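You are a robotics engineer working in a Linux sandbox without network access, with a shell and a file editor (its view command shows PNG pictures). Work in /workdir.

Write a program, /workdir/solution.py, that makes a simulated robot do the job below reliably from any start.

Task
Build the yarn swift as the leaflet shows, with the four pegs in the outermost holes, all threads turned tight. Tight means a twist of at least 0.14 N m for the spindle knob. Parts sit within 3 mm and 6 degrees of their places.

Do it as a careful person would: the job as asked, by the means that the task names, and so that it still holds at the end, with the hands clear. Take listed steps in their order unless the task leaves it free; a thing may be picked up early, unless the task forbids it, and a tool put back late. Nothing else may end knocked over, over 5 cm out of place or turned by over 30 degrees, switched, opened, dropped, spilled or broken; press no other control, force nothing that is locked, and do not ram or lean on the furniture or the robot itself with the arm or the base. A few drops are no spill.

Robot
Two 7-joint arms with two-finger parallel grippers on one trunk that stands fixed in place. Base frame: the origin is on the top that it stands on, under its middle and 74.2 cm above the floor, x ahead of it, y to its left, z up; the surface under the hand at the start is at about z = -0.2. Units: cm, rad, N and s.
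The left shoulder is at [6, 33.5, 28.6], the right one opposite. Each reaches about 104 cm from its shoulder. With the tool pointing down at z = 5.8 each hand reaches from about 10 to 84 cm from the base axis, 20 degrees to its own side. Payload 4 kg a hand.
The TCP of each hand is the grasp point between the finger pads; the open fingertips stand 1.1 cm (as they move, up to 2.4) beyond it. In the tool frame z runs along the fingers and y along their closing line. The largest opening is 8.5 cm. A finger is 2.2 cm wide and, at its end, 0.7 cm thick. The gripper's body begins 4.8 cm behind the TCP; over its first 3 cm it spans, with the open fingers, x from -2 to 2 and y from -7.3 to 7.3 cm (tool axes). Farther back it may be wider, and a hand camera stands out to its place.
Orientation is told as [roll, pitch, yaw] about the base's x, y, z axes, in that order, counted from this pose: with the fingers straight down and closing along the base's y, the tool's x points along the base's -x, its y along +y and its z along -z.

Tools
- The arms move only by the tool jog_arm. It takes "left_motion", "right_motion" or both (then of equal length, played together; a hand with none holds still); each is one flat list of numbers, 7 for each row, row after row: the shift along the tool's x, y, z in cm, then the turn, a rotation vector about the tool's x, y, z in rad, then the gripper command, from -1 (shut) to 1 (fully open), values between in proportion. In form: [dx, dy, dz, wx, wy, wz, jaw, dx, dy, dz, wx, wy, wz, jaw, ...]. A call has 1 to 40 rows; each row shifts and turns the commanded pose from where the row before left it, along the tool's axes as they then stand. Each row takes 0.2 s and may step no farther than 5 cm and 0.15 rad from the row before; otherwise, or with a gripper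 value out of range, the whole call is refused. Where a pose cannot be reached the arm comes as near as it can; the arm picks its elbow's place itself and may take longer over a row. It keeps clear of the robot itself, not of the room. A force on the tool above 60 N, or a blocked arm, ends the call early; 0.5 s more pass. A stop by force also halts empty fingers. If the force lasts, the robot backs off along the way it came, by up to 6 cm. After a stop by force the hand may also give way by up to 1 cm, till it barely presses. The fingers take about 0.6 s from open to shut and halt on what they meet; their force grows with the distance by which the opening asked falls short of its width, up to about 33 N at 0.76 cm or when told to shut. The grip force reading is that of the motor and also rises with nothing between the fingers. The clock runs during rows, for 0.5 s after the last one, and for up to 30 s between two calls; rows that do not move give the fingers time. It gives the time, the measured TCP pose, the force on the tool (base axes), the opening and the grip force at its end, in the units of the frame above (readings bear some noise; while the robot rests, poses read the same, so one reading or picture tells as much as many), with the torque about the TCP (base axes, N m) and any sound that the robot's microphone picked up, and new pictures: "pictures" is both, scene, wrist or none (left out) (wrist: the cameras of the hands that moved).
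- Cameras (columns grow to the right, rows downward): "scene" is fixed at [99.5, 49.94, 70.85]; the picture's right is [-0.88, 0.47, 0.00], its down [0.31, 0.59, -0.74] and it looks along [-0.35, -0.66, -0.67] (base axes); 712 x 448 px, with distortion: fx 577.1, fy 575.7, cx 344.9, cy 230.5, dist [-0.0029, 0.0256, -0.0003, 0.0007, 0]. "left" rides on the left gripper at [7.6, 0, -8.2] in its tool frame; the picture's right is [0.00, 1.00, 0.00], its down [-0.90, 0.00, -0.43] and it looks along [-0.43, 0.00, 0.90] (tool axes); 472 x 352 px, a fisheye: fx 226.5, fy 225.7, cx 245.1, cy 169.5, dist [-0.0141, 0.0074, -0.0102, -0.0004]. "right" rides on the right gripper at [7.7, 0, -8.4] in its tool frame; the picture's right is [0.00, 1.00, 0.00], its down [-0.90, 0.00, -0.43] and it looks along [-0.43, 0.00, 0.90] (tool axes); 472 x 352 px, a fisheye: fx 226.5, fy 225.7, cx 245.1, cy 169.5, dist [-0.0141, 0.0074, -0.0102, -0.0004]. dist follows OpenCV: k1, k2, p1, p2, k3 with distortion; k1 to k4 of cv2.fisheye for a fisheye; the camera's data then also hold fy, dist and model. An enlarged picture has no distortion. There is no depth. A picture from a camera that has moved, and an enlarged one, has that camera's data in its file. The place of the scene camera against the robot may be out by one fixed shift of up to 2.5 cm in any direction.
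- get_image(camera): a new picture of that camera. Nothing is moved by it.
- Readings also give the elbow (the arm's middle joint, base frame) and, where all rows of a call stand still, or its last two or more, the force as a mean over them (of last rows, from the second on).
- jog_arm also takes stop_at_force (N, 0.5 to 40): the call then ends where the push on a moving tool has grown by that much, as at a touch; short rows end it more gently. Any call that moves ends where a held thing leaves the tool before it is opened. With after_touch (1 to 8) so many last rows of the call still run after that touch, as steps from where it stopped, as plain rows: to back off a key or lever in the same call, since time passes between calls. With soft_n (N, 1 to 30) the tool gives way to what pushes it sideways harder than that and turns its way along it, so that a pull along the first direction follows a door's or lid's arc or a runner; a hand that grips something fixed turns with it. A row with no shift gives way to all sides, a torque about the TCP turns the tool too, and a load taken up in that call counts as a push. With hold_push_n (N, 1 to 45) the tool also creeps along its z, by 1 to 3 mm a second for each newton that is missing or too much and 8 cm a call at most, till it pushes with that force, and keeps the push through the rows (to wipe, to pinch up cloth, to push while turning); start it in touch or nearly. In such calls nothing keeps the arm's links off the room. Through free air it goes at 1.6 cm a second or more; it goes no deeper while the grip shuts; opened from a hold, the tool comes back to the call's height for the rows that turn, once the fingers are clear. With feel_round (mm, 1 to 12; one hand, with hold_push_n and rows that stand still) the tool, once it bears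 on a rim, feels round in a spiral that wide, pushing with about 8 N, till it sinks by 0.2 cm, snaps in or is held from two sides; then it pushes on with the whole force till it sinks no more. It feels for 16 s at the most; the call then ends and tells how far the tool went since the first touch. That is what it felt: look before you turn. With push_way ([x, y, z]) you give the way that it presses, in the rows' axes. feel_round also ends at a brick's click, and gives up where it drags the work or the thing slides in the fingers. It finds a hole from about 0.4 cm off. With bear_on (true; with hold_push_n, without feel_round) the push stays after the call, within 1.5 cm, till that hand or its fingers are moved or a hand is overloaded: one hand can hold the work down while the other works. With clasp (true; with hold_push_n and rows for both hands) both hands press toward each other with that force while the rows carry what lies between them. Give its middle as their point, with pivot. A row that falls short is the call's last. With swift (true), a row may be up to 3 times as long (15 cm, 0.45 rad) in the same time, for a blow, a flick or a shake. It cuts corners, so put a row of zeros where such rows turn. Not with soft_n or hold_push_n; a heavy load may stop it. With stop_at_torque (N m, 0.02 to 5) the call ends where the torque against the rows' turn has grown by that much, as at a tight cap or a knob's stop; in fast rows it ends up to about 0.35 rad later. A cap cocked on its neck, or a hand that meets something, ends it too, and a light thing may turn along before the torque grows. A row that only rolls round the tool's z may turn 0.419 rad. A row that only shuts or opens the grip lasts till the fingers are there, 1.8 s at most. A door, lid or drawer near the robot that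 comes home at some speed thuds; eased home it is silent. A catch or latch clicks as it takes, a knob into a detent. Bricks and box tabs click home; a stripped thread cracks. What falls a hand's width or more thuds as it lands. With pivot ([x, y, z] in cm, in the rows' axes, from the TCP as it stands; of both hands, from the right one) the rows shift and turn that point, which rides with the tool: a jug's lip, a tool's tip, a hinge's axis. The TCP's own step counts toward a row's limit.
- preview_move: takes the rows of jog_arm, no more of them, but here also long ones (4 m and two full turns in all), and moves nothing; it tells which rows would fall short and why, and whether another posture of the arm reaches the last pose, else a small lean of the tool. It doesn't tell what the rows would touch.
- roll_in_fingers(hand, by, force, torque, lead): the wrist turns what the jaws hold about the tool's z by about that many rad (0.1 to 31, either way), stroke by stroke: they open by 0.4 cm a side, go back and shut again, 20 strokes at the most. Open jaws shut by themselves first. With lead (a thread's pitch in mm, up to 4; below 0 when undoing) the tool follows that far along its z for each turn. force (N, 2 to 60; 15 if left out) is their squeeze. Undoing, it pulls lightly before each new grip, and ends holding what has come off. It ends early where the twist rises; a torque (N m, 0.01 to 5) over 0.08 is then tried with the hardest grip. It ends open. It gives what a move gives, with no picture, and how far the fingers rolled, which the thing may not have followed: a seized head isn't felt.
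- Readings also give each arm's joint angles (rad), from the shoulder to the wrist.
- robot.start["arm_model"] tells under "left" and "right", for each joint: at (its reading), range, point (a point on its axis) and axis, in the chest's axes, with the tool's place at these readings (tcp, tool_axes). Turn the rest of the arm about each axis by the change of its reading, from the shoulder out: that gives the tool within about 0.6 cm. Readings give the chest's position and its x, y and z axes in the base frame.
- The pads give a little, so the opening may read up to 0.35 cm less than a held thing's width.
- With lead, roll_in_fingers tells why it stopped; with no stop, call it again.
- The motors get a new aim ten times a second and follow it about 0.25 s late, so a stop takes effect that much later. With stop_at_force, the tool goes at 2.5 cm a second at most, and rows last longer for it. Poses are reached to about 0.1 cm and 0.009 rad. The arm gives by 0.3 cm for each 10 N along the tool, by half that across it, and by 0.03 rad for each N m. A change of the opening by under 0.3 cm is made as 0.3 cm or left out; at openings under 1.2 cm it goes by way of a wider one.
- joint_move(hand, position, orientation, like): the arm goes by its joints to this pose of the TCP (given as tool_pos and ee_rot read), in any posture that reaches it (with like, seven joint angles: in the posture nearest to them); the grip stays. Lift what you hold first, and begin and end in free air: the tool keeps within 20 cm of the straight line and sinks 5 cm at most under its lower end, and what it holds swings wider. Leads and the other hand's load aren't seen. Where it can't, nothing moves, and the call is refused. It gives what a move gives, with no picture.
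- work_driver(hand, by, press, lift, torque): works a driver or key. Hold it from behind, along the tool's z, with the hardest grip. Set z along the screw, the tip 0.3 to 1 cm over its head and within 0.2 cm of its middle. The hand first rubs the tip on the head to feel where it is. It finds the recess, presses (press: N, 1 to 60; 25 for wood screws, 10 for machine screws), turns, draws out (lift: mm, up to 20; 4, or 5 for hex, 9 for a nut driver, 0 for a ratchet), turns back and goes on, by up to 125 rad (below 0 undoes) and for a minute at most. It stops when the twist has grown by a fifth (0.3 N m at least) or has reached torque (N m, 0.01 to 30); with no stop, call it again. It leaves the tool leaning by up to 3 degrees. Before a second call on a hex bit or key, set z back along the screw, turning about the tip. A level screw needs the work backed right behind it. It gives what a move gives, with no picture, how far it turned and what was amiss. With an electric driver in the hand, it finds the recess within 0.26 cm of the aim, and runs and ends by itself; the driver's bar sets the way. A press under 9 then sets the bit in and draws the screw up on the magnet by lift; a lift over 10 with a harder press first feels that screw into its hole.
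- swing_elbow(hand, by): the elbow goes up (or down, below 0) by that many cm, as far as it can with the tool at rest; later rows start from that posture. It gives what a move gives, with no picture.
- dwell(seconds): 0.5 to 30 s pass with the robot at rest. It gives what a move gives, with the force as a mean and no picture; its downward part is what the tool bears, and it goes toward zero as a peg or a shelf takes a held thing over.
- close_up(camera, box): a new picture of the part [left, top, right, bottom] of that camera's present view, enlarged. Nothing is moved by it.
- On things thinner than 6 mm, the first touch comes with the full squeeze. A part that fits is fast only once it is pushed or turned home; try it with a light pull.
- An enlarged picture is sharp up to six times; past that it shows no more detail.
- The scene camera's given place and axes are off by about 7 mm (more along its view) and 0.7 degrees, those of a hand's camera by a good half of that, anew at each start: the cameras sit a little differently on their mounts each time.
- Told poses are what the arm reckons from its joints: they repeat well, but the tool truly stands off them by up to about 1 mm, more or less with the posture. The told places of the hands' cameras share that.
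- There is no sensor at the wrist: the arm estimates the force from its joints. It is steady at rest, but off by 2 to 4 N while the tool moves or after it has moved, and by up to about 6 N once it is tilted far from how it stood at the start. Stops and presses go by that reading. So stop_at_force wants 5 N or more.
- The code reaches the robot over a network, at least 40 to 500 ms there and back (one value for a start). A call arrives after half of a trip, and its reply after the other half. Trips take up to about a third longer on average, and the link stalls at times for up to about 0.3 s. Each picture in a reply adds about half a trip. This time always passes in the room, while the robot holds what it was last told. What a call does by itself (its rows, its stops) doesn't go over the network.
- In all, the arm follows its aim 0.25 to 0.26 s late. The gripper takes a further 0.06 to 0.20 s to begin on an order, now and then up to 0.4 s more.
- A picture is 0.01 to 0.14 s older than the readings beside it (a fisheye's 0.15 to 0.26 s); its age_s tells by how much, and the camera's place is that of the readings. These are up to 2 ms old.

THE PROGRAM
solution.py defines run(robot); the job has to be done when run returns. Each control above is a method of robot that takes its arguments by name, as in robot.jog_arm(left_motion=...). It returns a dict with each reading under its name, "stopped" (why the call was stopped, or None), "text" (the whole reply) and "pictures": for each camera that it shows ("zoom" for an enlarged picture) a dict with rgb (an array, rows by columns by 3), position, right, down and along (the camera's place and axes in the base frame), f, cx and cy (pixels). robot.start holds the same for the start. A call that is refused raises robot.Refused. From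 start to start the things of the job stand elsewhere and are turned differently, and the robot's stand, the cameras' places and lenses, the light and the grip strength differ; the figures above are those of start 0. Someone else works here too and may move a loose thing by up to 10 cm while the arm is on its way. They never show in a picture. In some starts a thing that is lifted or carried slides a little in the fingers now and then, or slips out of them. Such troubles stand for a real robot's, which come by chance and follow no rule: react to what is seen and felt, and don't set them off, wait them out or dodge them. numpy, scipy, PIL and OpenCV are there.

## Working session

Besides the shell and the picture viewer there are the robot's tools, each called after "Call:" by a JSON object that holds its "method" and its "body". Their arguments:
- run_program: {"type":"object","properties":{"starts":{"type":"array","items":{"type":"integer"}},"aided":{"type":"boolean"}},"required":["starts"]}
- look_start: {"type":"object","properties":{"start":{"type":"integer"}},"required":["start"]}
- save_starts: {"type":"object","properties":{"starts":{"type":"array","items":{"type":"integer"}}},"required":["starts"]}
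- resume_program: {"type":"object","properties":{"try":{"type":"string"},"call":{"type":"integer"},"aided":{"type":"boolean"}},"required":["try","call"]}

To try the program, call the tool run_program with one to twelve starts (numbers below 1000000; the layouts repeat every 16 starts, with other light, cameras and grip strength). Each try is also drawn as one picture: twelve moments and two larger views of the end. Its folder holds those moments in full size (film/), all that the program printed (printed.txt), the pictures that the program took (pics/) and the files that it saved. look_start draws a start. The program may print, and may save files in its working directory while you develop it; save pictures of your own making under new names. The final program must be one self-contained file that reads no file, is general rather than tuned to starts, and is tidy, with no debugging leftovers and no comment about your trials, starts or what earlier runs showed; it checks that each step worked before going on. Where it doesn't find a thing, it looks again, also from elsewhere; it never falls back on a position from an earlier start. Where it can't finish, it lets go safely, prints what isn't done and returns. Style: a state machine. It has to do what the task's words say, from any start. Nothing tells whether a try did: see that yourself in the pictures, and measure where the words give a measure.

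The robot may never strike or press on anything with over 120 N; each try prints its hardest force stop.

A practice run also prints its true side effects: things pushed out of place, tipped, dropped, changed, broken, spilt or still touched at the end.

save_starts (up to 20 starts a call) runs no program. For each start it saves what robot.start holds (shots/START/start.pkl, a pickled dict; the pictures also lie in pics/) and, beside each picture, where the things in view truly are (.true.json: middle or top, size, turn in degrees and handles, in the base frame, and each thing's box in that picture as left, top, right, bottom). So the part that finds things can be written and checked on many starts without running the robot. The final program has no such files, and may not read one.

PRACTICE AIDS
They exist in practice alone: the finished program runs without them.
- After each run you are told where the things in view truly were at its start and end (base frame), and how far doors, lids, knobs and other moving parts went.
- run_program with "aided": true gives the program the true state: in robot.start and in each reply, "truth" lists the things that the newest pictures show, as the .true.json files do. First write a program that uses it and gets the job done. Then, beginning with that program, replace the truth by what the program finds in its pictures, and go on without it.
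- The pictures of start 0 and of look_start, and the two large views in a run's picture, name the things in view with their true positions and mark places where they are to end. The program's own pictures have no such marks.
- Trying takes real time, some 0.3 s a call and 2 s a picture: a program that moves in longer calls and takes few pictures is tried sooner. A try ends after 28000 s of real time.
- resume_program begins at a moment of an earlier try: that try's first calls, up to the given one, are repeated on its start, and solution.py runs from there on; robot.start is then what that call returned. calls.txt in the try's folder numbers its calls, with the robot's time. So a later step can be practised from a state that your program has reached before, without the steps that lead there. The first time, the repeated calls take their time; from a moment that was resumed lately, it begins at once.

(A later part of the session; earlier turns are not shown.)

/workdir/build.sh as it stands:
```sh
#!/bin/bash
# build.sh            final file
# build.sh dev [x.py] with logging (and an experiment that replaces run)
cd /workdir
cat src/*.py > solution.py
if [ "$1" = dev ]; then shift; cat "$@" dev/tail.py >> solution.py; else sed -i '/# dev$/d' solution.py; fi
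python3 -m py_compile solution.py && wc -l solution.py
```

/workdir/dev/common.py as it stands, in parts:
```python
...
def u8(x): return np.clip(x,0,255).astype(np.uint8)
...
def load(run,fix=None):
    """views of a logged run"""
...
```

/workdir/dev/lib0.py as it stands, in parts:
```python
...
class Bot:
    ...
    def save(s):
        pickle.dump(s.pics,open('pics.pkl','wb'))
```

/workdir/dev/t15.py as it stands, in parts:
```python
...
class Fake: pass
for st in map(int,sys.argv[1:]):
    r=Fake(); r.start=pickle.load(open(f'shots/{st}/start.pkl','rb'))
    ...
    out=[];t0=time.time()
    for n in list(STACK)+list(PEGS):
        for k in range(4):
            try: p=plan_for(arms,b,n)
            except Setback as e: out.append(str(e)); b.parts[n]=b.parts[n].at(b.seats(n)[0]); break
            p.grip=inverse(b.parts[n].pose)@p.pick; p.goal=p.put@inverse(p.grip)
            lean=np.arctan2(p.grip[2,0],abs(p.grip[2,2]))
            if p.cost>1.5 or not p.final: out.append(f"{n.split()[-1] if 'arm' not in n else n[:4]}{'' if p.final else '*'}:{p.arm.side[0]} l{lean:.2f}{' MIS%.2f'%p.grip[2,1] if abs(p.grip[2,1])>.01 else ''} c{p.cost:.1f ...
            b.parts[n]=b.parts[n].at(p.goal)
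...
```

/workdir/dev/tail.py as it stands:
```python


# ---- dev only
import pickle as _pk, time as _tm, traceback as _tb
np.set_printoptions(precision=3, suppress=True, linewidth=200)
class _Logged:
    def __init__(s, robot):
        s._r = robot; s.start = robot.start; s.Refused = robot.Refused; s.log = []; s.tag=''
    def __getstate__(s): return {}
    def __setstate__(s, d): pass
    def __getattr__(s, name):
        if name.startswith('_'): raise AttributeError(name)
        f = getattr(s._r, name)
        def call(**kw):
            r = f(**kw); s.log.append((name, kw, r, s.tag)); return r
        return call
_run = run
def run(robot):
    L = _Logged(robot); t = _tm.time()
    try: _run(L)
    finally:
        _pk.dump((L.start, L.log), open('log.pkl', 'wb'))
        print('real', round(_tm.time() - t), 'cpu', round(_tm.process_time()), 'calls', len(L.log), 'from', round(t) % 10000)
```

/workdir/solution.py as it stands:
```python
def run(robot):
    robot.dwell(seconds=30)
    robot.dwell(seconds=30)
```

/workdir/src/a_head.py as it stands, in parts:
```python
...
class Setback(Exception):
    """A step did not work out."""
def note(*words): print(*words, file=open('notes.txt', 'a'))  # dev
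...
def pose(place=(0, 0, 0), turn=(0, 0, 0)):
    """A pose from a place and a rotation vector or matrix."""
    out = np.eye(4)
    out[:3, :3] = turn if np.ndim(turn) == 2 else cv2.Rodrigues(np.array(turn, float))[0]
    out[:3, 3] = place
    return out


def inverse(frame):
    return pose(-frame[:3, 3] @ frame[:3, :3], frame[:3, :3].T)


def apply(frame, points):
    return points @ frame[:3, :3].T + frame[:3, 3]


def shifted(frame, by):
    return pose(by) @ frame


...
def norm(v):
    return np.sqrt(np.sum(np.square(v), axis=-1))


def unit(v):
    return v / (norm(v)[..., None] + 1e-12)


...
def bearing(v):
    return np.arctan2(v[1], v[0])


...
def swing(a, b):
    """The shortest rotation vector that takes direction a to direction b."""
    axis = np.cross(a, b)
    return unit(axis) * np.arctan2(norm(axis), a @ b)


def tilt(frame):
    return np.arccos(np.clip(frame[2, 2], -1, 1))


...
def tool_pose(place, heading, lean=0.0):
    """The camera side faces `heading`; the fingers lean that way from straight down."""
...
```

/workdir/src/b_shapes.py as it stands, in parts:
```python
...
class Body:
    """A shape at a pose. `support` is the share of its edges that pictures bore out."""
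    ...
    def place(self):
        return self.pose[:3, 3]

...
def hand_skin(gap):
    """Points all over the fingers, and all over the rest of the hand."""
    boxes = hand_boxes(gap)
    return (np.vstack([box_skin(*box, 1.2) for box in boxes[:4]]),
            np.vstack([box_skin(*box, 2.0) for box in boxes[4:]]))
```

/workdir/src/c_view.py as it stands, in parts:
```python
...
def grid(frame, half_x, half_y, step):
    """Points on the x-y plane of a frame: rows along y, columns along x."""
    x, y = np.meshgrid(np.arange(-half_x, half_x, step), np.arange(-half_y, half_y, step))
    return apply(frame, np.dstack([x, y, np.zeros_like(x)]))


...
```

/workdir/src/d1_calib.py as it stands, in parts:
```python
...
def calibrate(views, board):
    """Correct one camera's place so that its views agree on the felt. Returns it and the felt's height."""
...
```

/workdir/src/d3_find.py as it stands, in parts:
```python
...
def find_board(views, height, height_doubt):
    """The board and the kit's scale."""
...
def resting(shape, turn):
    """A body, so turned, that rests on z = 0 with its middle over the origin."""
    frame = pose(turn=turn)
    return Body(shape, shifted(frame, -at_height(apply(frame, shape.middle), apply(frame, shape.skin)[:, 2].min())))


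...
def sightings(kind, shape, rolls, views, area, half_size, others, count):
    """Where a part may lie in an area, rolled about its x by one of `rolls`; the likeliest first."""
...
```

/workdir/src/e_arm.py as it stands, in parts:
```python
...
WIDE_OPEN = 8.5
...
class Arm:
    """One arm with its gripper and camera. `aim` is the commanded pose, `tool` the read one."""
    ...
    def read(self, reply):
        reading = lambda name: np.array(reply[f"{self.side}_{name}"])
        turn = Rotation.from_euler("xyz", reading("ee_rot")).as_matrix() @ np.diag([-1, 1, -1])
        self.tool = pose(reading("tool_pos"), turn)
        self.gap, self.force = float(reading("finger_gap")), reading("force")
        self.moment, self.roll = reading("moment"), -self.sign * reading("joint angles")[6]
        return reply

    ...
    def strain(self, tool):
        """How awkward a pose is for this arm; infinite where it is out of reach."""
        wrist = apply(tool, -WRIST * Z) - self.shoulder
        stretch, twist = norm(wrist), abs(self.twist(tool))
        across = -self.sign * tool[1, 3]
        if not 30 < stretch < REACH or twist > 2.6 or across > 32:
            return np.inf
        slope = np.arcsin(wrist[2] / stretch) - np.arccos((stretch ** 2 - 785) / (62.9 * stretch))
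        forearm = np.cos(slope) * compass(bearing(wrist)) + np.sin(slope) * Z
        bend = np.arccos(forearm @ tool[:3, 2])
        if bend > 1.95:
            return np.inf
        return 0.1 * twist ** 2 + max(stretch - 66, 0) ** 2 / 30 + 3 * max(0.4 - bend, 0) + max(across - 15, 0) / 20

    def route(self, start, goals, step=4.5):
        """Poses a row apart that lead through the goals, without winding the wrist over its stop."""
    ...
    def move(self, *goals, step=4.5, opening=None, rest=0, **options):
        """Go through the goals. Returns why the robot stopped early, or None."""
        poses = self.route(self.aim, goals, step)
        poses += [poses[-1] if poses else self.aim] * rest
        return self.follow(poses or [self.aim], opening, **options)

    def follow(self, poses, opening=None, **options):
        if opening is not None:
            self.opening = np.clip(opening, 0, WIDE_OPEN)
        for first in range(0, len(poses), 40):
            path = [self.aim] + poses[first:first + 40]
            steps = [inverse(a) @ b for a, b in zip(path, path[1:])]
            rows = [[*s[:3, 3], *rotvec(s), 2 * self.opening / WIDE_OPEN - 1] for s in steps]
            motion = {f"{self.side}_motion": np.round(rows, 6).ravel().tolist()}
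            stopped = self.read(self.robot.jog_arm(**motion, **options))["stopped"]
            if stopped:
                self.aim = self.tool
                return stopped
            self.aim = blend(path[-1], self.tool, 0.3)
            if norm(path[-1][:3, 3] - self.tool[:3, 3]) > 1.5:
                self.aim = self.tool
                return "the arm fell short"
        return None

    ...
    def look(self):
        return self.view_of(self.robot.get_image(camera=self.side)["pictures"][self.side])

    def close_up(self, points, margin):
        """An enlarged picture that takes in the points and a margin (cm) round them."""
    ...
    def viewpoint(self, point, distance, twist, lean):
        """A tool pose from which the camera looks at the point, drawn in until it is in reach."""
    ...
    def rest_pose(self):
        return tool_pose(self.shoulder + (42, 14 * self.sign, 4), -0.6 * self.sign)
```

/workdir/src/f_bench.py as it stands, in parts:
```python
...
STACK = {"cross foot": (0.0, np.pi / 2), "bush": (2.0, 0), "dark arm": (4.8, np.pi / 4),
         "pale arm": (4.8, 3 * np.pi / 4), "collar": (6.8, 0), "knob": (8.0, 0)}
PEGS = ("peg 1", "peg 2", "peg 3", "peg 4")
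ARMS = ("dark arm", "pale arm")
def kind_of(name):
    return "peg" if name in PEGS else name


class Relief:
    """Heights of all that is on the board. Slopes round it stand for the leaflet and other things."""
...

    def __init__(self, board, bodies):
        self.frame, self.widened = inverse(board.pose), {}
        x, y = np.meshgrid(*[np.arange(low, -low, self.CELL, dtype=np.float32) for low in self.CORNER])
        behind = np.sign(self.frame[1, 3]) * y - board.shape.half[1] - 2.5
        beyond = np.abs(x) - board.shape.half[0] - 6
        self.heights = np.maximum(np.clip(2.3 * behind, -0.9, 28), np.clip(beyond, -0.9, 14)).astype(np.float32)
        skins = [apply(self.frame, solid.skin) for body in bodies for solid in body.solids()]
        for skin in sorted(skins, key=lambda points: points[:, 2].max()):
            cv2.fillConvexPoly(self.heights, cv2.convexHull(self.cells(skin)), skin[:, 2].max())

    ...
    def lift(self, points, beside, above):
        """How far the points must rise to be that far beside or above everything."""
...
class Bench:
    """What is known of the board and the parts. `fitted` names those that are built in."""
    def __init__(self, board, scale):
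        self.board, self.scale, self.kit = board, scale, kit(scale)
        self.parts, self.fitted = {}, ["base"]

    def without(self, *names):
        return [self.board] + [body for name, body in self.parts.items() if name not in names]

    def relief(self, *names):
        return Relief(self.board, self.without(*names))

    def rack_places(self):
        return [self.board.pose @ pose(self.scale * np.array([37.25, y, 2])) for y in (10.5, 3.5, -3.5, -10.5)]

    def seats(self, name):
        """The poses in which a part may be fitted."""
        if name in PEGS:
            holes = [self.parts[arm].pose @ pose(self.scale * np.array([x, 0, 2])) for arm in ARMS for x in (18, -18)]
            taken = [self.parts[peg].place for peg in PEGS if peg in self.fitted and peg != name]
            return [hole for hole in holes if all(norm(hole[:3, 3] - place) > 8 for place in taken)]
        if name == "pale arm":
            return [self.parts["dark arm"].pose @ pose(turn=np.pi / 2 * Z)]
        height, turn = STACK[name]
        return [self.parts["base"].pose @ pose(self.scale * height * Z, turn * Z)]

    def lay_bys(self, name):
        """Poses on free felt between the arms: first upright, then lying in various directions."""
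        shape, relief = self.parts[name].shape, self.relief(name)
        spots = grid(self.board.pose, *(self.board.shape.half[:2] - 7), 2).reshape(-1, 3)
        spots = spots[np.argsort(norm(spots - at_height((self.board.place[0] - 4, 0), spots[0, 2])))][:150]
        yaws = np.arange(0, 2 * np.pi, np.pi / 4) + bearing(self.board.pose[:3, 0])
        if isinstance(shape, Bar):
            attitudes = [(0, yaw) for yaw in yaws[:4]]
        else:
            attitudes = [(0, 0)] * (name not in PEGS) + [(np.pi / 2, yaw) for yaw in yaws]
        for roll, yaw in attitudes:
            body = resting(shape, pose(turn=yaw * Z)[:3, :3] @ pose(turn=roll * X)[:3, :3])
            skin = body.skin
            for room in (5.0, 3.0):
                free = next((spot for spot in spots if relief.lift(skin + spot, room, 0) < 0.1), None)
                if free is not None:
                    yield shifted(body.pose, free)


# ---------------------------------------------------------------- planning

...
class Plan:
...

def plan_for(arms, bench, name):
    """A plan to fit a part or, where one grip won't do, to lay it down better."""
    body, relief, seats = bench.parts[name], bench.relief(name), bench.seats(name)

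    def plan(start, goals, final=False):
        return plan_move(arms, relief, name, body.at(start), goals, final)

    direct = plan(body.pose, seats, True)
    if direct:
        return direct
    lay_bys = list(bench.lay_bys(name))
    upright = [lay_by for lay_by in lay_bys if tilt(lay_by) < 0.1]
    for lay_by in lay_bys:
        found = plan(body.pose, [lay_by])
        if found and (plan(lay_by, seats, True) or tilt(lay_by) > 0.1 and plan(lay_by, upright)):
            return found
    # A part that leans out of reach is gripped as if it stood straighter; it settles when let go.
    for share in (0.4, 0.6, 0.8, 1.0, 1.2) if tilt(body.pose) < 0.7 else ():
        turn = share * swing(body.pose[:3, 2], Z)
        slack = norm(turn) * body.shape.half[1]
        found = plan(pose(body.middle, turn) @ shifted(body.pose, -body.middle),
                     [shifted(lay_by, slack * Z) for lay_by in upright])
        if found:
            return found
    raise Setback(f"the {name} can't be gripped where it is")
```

```bash
cd /workdir && python3 - <<'E'
src=open('dev/t15.py').read().replace("map(int,sys.argv[1:])","[9,8]").replace("except Setback as e:","except Setback as e: dbg(arms,b,n);")
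def dbg(arms,b,n):
    body=b.parts[n]; rel=b.relief(n); print(n,body.pose,b.seats(n),b.board.pose)
    Image.fromarray(u8((rel.heights+1)*25)[::-1]).save(f'v/r{len(n)}.png')
exec(src)
E
```

```text
collar [[ 0.707  0.707  0.    55.9  ]
 [-0.707  0.707  0.     1.1  ]
 [ 0.     0.     1.     0.811]
 [ 0.     0.     0.     1.   ]] [array([[-0.707, -0.707,  0.   , 38.9  ],
       [ 0.707, -0.707,  0.   ,  4.   ],
       [ 0.   ,  0.   ,  1.   ,  7.451],
       [ 0.   ,  0.   ,  0.   ,  1.   ]])] [[-0.707 -0.707  0.    49.3  ]
 [ 0.707 -0.707  0.    -6.4  ]
 [ 0.     0.     1.     0.8  ]
 [ 0.     0.     0.     1.   ]]
9 31 foot:l l0.80 c2.9 t-0.5>-2.2 | the collar can't be gripped where it is
cross foot [[ 0.016  0.94   0.342 76.281]
 [-1.     0.017 -0.    -3.9  ]
 [-0.006 -0.342  0.94  -0.276]
 [ 0.     0.     0.     1.   ]] [array([[-1. , -0. ,  0. , 60.1],
       [ 0. , -1. ,  0. , 15.7],
       [ 0. ,  0. ,  1. ,  0.1],
       [ 0. ,  0. ,  0. ,  1. ]])] [[ 0.  -1.   0.  60.1]
 [ 1.   0.   0.   1.7]
 [ 0.   0.   1.   0.1]
 [ 0.   0.   0.   1. ]]
8 4 the cross foot can't be gripped where it is | pale:l l0.15 c4.3 t-1.0>1.3 | collar:r l0.15 c2.6 t0.1>0.1 | knob*:r l0.00 c0.0 t-0.1>-0.0
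```

View /workdir/v/r6.png

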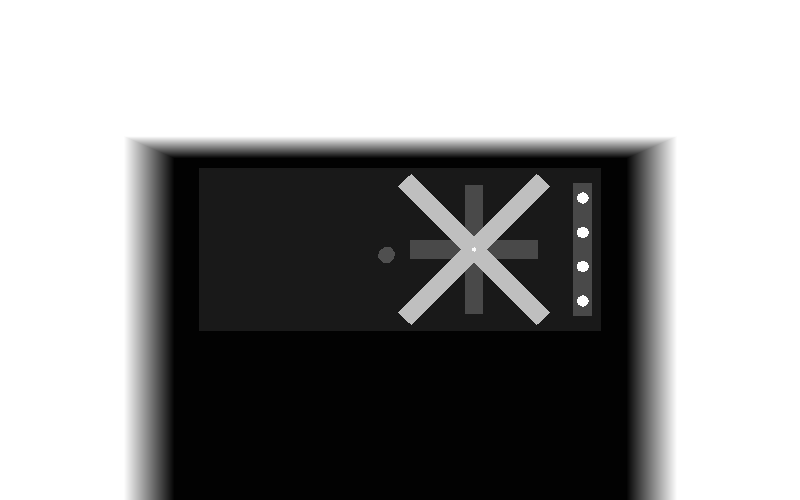

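```bash
cd /workdir && python3 - <<'E'
s=open('src/f_bench.py').read()
a=s.index("    def lay_bys(");b=s.index("# ---------------------------------------------------------------- planning")
s=s[:a]+'''    def as_in_leaflet(self, name):
        height, turn = STACK[name]
        return Body(self.kit[name], self.parts["base"].pose @ pose(self.scale * height * Z, turn * Z))

    def in_the_way(self, name):
        """Loose parts that lie where this one goes, or so near that they could not be gripped afterwards."""
        if not isinstance(self.kit[kind_of(name)], Bar):
            return []
        seated = self.as_in_leaflet(name)
        relief, room = Relief(self.board, [seated], False), 3.4 + 0.7 * STACK[name][0]
        return [other for other in STACK if other != name and other not in self.fitted and
                max(relief.lift(self.parts[other].skin, 1.0, 0),
                    relief.lift(self.parts[other].place[None], room, 0)) > 1]

    def lay_bys(self, name):
        """Poses on free felt between the arms: first upright, then lying in various directions."""
        shape, board = self.parts[name].shape, self.board
        swift = [self.as_in_leaflet(bar) for bar in ("cross foot",) + ARMS * (name in ("collar", "knob"))]
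        relief, later = self.relief(name), Relief(board, swift, False)
        spots = grid(board.pose, *(board.shape.half[:2] - (10, 3.5)), 1).reshape(-1, 3)
        spots = spots[np.argsort(norm(spots - (board.place[0] - 2, 0, 0)))]
        yaws = np.arange(0, 2 * np.pi, np.pi / 4) + bearing(board.pose[:3, 0])
        if isinstance(shape, Bar):
            attitudes = [(0, yaw) for yaw in yaws[:4]]
        else:
            attitudes = [(0, 0)] * (name not in PEGS) + [(np.pi / 2, yaw) for yaw in yaws]
        for (roll, yaw), room in product(attitudes, (4.0, 2.4, 1.2)):
            body = resting(shape, pose(turn=yaw * Z)[:3, :3] @ pose(turn=roll * X)[:3, :3])
            skin = body.skin
            for spot in spots:
                if relief.lift(skin + spot, room, 0) < 0.1 and later.lift(skin + spot, 2.2 * len(swift), 0) < 0.1:
                    yield shifted(body.pose, spot)
                    break


'''+s[b:]
s=s.replace('''        height, turn = STACK[name]
        return [self.parts["base"].pose @ pose(self.scale * height * Z, turn * Z)]
''','''        return [self.as_in_leaflet(name).pose]
''')
s=s.replace("def __init__(self, board, bodies):","def __init__(self, board, bodies, slopes=True):")
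s=s.replace('''        self.heights = np.maximum(np.clip(2.3 * behind, -0.9, 28), np.clip(beyond, -0.9, 14)).astype(np.float32)
''','''        self.heights = np.float32(slopes * np.maximum(np.clip(2.3 * behind, 0, 29), np.clip(beyond, 0, 15)) - 0.9)
''')
open('src/f_bench.py','w').write(s)
s=open('src/f_bench.py').read()
s=s.replace('''def plan_for(arms, bench, name):
    """A plan to fit a part or, where one grip won't do, to lay it down better."""
    body, relief, seats = bench.parts[name], bench.relief(name), bench.seats(name)
''','''def plan_for(arms, bench, name, due):
    """A plan to fit a part or, where it isn't due or one grip won't do, to lay it down better."""
    body, relief = bench.parts[name], bench.relief(name)
    seats = bench.seats(name) if due else [bench.as_in_leaflet(name).pose]
''').replace("direct = plan(body.pose, seats, True)","direct = due and plan(body.pose, seats, True)")
open('src/f_bench.py','w').write(s)
s=open('dev/t15.py').read()
s=s.replace("    for n in list(STACK)+list(PEGS):\n        for k in range(4):\n            try: p=plan_for(arms,b,n)","    for due in list(STACK)+list(PEGS):\n        for k in range(6):\n            n=(b.in_the_way(due)+[due])[0]\n            try: p=plan_for(arms,b,n,n==due)")
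s=s.replace("{'' if p.final else '*'}","{'' if p.final else '*'+str(apply(inverse(B),p.goal[:3,3])[:2].round())}")
open('dev/t15.py','w').write(s)
E
python3 dev/t15.py $(seq 0 15)
```

```text
0 6 foot*[-20.  -7.]:r l0.37 MIS-0.27 c1.8 t-1.5>-0.9 | foot:r l0.15 c3.8 t-1.0>-0.7 | pale:r l0.15 c2.7 t1.7>0.3
1 3 knob*[-5.  2.]:r l0.55 c2.2 t-0.4>-1.0
2 4 dark*[ -6. -12.]:r l0.35 c2.2 t0.9>-0.6 | bush:r l0.55 c1.5 t0.1>0.6 | collar*[-14.  -8.]:r l0.15 c1.7 t0.0>-0.1 | collar:l l0.15 c1.8 t0.1>-0.1
3 3 foot:r l0.35 c1.7 t1.5>-1.0 | knob*[-8.  2.]:r l0.00 c0.0 t0.0>-0.1
4 4 collar*[-6. -3.]:l l0.15 c1.7 t-0.1>0.0 | knob*[-6.  3.]:r l0.00 c0.0 t-0.0>-0.1
5 2 foot:r l0.35 c2.0 t1.5>-1.0 | knob*[-9.  2.]:r l0.35 c1.1 t0.0>0.5
6 2 collar:r l0.15 c2.2 t0.0>0.0 | knob:r l0.00 c1.6 t0.1>0.0
7 6 foot*[-11. -11.]:r l0.37 MIS0.13 c2.2 t1.6>-0.2 | foot:r l0.15 c3.0 t-0.1>-0.7 | knob*[-4. -4.]:r l0.00 c0.0 t-0.1>-0.1 | dark:r l0.15 c2.3 t1.7>-1.5
8 6 foot*[-18.  -7.]:l l0.81 MIS-0.28 c9.1 t-1.5>-0.2 | foot:r l0.15 c3.3 t-1.2>-0.9 | pale:l l0.15 c1.8 t-1.0>1.3 | collar:r l0.15 c2.6 t0.1>0.1 | knob*[-4.  2.]:r l0.00 c0.0 t-0.1>-0.0
9 4 foot:l l0.80 c2.9 t-0.5>-2.2 | collar*[-7. -8.]:r l0.00 c1.4 t-0.1>0.1
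10 3 dark:r l0.15 c3.3 t1.4>-1.7 | collar:r l0.15 c1.7 t-0.1>0.0
11 3 dark*[-22.   4.]:r l0.15 c2.6 t1.2>1.6 | collar:r l0.15 c1.7 t-0.1>-0.1
12 4 foot*[-11.   4.]:r l0.80 MIS0.15 c4.6 t1.4>1.4 | collar:l l0.00 c2.0 t-0.1>-0.1
13 2 bush:l l-0.80 c2.6 t-2.4>-0.4 | collar*[-4. -4.]:l l0.00 c1.8 t-0.0>0.0
14 2 
15 2 
```

```bash
cd /workdir && python3 - <<'E'
s=open('src/f_bench.py').read()
a=s.index("    lay_bys = list(bench.lay_bys(name))")
s=s[:a]+'''    lay_bys = list(bench.lay_bys(name))
    upright = [lay_by for lay_by in lay_bys if tilt(lay_by) < 0.1]
    # A part that leans out of reach is gripped as if it stood straighter; it settles when let go.
    righting = swing(body.pose[:3, 2], Z)
    turns = [share * righting for share in ((0, 0.5, 0.75, 1.0) if 0.1 < norm(righting) < 0.7 else (0,))]
    options = []
    for lay_by in lay_bys:
        if options and tilt(lay_by) > 0.1 and upright:
            break
        onward = plan(lay_by, seats, True) or tilt(lay_by) > 0.1 and plan(lay_by, upright)
        for turn in turns if onward else ():
            found = plan(pose(body.middle, turn) @ shifted(body.pose, -body.middle),
                         [shifted(lay_by, norm(turn) * body.shape.half[1] * Z)])
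            if found:
                options.append((found.cost + onward.cost + 3 * norm(turn) ** 0.3, found))
    if not options:
        raise Setback(f"the {name} can't be gripped where it is")
    return min(options, key=lambda option: option[0])[1]


'''
open('src/f_bench.py','w').write(s)
s=open('src/e_arm.py').read()
s=s.replace("(42, 14 * self.sign, 4)","(40, 17 * self.sign, 7)")
open('src/e_arm.py','w').write(s)
E
cat > src/g_crew.py <<'E'
# ---------------------------------------------------------------- moving and looking about

SURE = 0.42
CALIBRATION_VIEWS = ((-1.9, 0.4, 28, 12), (-1.0, -0.15, 23, 18), (0.0, 0.35, 23, 18),
                     (1.0, -0.15, 23, 18), (1.9, 0.4, 28, 26))


def rolls_of(kind):
    """The attitudes in which a part may come to rest."""
    return {"base": (0,), "peg": (np.pi / 2, 0), "bush": (0, 0.5, np.pi / 2), "collar": (0, 0.45),
            "knob": (0, 0.5, np.pi / 2, np.pi)}.get(kind, (0, 0.33))


class Crew:
    """Both arms at the bench. One works while the other waits aside."""

    def __init__(self, robot):
        self.arms = Arm(robot, "left"), Arm(robot, "right")
        self.active, self.bench = self.arms[1], None

    def survey(self):
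        """Find the board and calibrate the cameras on it. Returns the views taken."""
        views = [arm.first_view for arm in self.arms]
        for arm in self.arms:
            arm.go(shifted(arm.aim, max(0, 28 - arm.aim[2, 3]) * Z), tool_pose((45, 26 * arm.sign, 33), 0, 0.25))
            views.append(arm.look())
        board, _ = find_board(views, 0.5, 0.4)
        heights = []
        for number, arm in enumerate(self.arms):
            other = self.arms[1 - number]
            other.go(shifted(other.aim, max(0, 28 - other.aim[2, 3]) * Z), other.rest_pose())
            taken, along = [], X * np.sign(board.pose[1, 0]) * arm.sign
            for twist, lean, distance, offset in CALIBRATION_VIEWS:
                tool = arm.viewpoint(apply(board.pose, offset * along), distance, twist * arm.sign, lean)
                arm.go(shifted(tool, max(0, 16 - tool[2, 3]) * Z))
                taken.append(arm.look())
            arm.fix, height = calibrate(taken, board)
            for view in views[number:4:2]:
                view.pose = view.told @ arm.fix
            views += taken
            heights.append(height)
        self.bench = Bench(*find_board(views, np.mean(heights), 0.0))
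        return views

    def travel(self, arm, goal, relief=None, load=None, opening=None):
        """Take a hand and its load (a body in the tool frame) to a pose, over whatever is in the way."""
        if arm is not self.active:
            self.travel(self.active, self.active.rest_pose())
            self.active = arm
        relief = relief or self.bench.relief()
        points = np.vstack([*hand_skin(round(arm.gap)), *hand_skin(round(opening or arm.gap)),
                            *([load.skin] if load else [])])
        step, margin = (2.0, 1.2) if load else (3.0, 2.0)
        path = [arm.aim] + arm.route(arm.aim, [goal], step)
        straight = np.array([tool[2, 3] for tool in path])
        needed = straight + [relief.lift(apply(tool, points), margin, 0.8 * margin) for tool in path]
        needed = np.maximum(needed, straight.min() if load else straight)
        needed[[0, -1]] = np.maximum(needed, straight)[[0, -1]]
        apart = np.abs(np.subtract.outer(*[np.arange(len(path))] * 2))
        rises = np.max(needed - step * np.maximum(apart - 1, 0), axis=1) - straight
        arm.go(*[shifted(tool, rise * Z) for tool, rise in zip(path, rises)], goal, opening=opening)

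    def vantage(self, point, distance):
        """Bring a camera over a point. Returns its arm."""
        relief, options = self.bench.relief(), []
        for arm, twist, lean in product(self.arms, np.linspace(-2, 2, 9), (0.1, 0.35, 0.6)):
            tool = arm.viewpoint(point, distance, twist, lean)
            ends = [tool @ pose(side * Y) for side in (-5, 5)]
            rise = max(0, *[relief.lift(apply(end, np.vstack(hand_skin(8))), 2.0, 1.6) for end in ends])
            tool = shifted(tool, rise * Z)
            slant = norm(unit((tool @ arm.mount)[:3, 3] - point)[:2])
            effort = 0.15 * abs(twist - arm.roll) + 0.6 * (arm is not self.active)
            options.append((max(map(arm.strain, ends)) + 5 * slant ** 2 + rise / 5 + effort, arm, tool))
        return min(options, key=lambda option: option[0])[1:]

    def overlook(self, point):
        arm, tool = self.vantage(point, 27)
        self.travel(arm, tool, opening=WIDE_OPEN)
        return arm.look()

    def close_ups(self, body):
        """Two enlarged pictures of a body from above."""
        arm, tool = self.vantage(body.middle, 17 + 0.45 * body.shape.half.max())
        views = []
        for side in (-5, 5):
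            self.travel(arm, tool @ pose(side * Y), opening=WIDE_OPEN)
            views.append(arm.close_up(body.skin, 2.0))
        return views

    def lookouts(self):
        board = self.bench.board
        return [apply(board.pose, board.shape.half * (x, y * np.sign(board.pose[0, 1]), 0))
                for y in (0.6, -0.4) for x in (-0.7, -0.25, 0.2, 0.65)]


E
python3 - <<'E'
s=open('/workdir/src/e_arm.py').read()
s=s.replace('''    def follow(self''','''    def go(self, *goals, **options):
        """A move that has to arrive."""
        stopped = self.move(*goals, rest=1, **options)
        if stopped:
            raise Setback(stopped)

    def follow(self''')
open('/workdir/src/e_arm.py','w').write(s)
E
cat > dev/e8.py <<'E'
_N={'swift base':'base','cross foot':'cross foot','spacer bush':'bush','dark swift arm':'dark arm','pale swift arm':'pale arm','nylon collar':'collar','spindle knob':'knob','yarn peg':'peg'}
def run(robot):
    c=Crew(robot); robot.tag='survey'; V=c.survey(); b=c.bench
    T={}
    for r in [robot.start]+[l[2] for l in robot.log]:
        t=r.get('truth') or []
        for x in (t['things'] if isinstance(t,dict) else t):
            if x['name'] in _N: T[_N[x['name']]]=x
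    for n,f in zip(PEGS,b.rack_places()): b.parts[n]=Body(b.kit['peg'],f)
    robot.tag='over'
    V+=[c.overlook(p) for p in b.lookouts()[:3]]
    _pk.dump(({a.side:a.fix for a in c.arms},b.board.pose,b.scale),open('cal.pkl','wb'))
    for n in ('base','pale arm','dark arm','cross foot','collar','bush','knob'):
        sh=b.kit[n]
        f=sightings(n,sh,rolls_of(n),V,b.board.pose,(50,24),b.without(n),4)
        note(n,[(np.round(x.middle-T[n]['centre'],1).tolist(),round(float(x.support),2)) for x in f[:5]])
        true=Body(sh,pose(T[n]['centre'],Z*np.radians(T[n]['yaw']))@pose(-sh.middle))
        good=[x for x in f if norm(x.middle-T[n]['centre'])<1]+[true]
        bad=[x for x in f if norm(x.middle-T[n]['centre'])>2]
        b.parts[n]=good[0]
        robot.tag=('good',n,good[0].pose); c.close_ups(good[0])
        if bad and n in('cross foot','bush','knob'): robot.tag=('bad',n,bad[0].pose); c.close_ups(bad[0])
    robot.tag=('good','peg',b.parts['peg 2'].pose); c.close_ups(b.parts['peg 2'])
E
python3 dev/t15.py 0 1 2 7 8 11 12; ./build.sh dev dev/e8.py
```

```text
0 13 foot*[ -5. -11.]:r l0.38 MIS-0.34 c1.4 t-1.5>-0.3 | foot:l l-0.00 c3.4 t0.6>-2.6 | pale:r l0.15 c2.7 t1.7>0.3
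1 7 knob*[-5.  2.]:r l0.55 c2.2 t-0.4>-1.0
2 6 dark*[ -6. -12.]:r l0.35 c2.2 t0.9>-0.6 | bush:r l0.55 c1.5 t0.1>0.6 | collar*[-12.   2.]:l l0.00 c1.4 t-0.0>-0.4
7 12 foot*[-27. -12.]:r l0.19 MIS0.22 c1.6 t1.5>0.9 | knob*[-4. -4.]:r l0.00 c0.0 t-0.1>-0.1 | dark:r l0.15 c2.3 t1.7>-1.5
8 13 foot*[-25. -10.]:r l0.54 MIS0.34 c4.7 t1.4>-1.2 | foot:r l0.15 c2.8 t-1.0>-0.8 | pale:l l0.15 c1.8 t-1.0>1.3 | collar:r l0.15 c2.6 t0.1>0.1 | knob*[-3.  2.]:r l0.00 c0.0 t-0.1>-0.0
11 5 dark*[ -2. -11.]:r l0.15 c2.3 t1.2>-0.4 | collar:r l0.15 c1.7 t-0.1>-0.1
12 5 foot*[-24.  -2.]:r l0.35 MIS0.27 c3.0 t1.3>-1.3 | foot:l l-0.00 c1.6 t0.1>0.2 | collar:l l0.00 c2.0 t-0.1>-0.1
1206 solution.py
```

```bash
cd /workdir && sed -i 's/twist > 2.6/twist > 2.4/' src/e_arm.py && sed -i 's/relief.lift(self.parts\[other\].skin, 1.0, 0)/relief.lift(self.parts[other].skin, 2.2, 0) * (name == "cross foot")/' src/f_bench.py && ./build.sh dev dev/e8.py
```

```text
1206 solution.py
```

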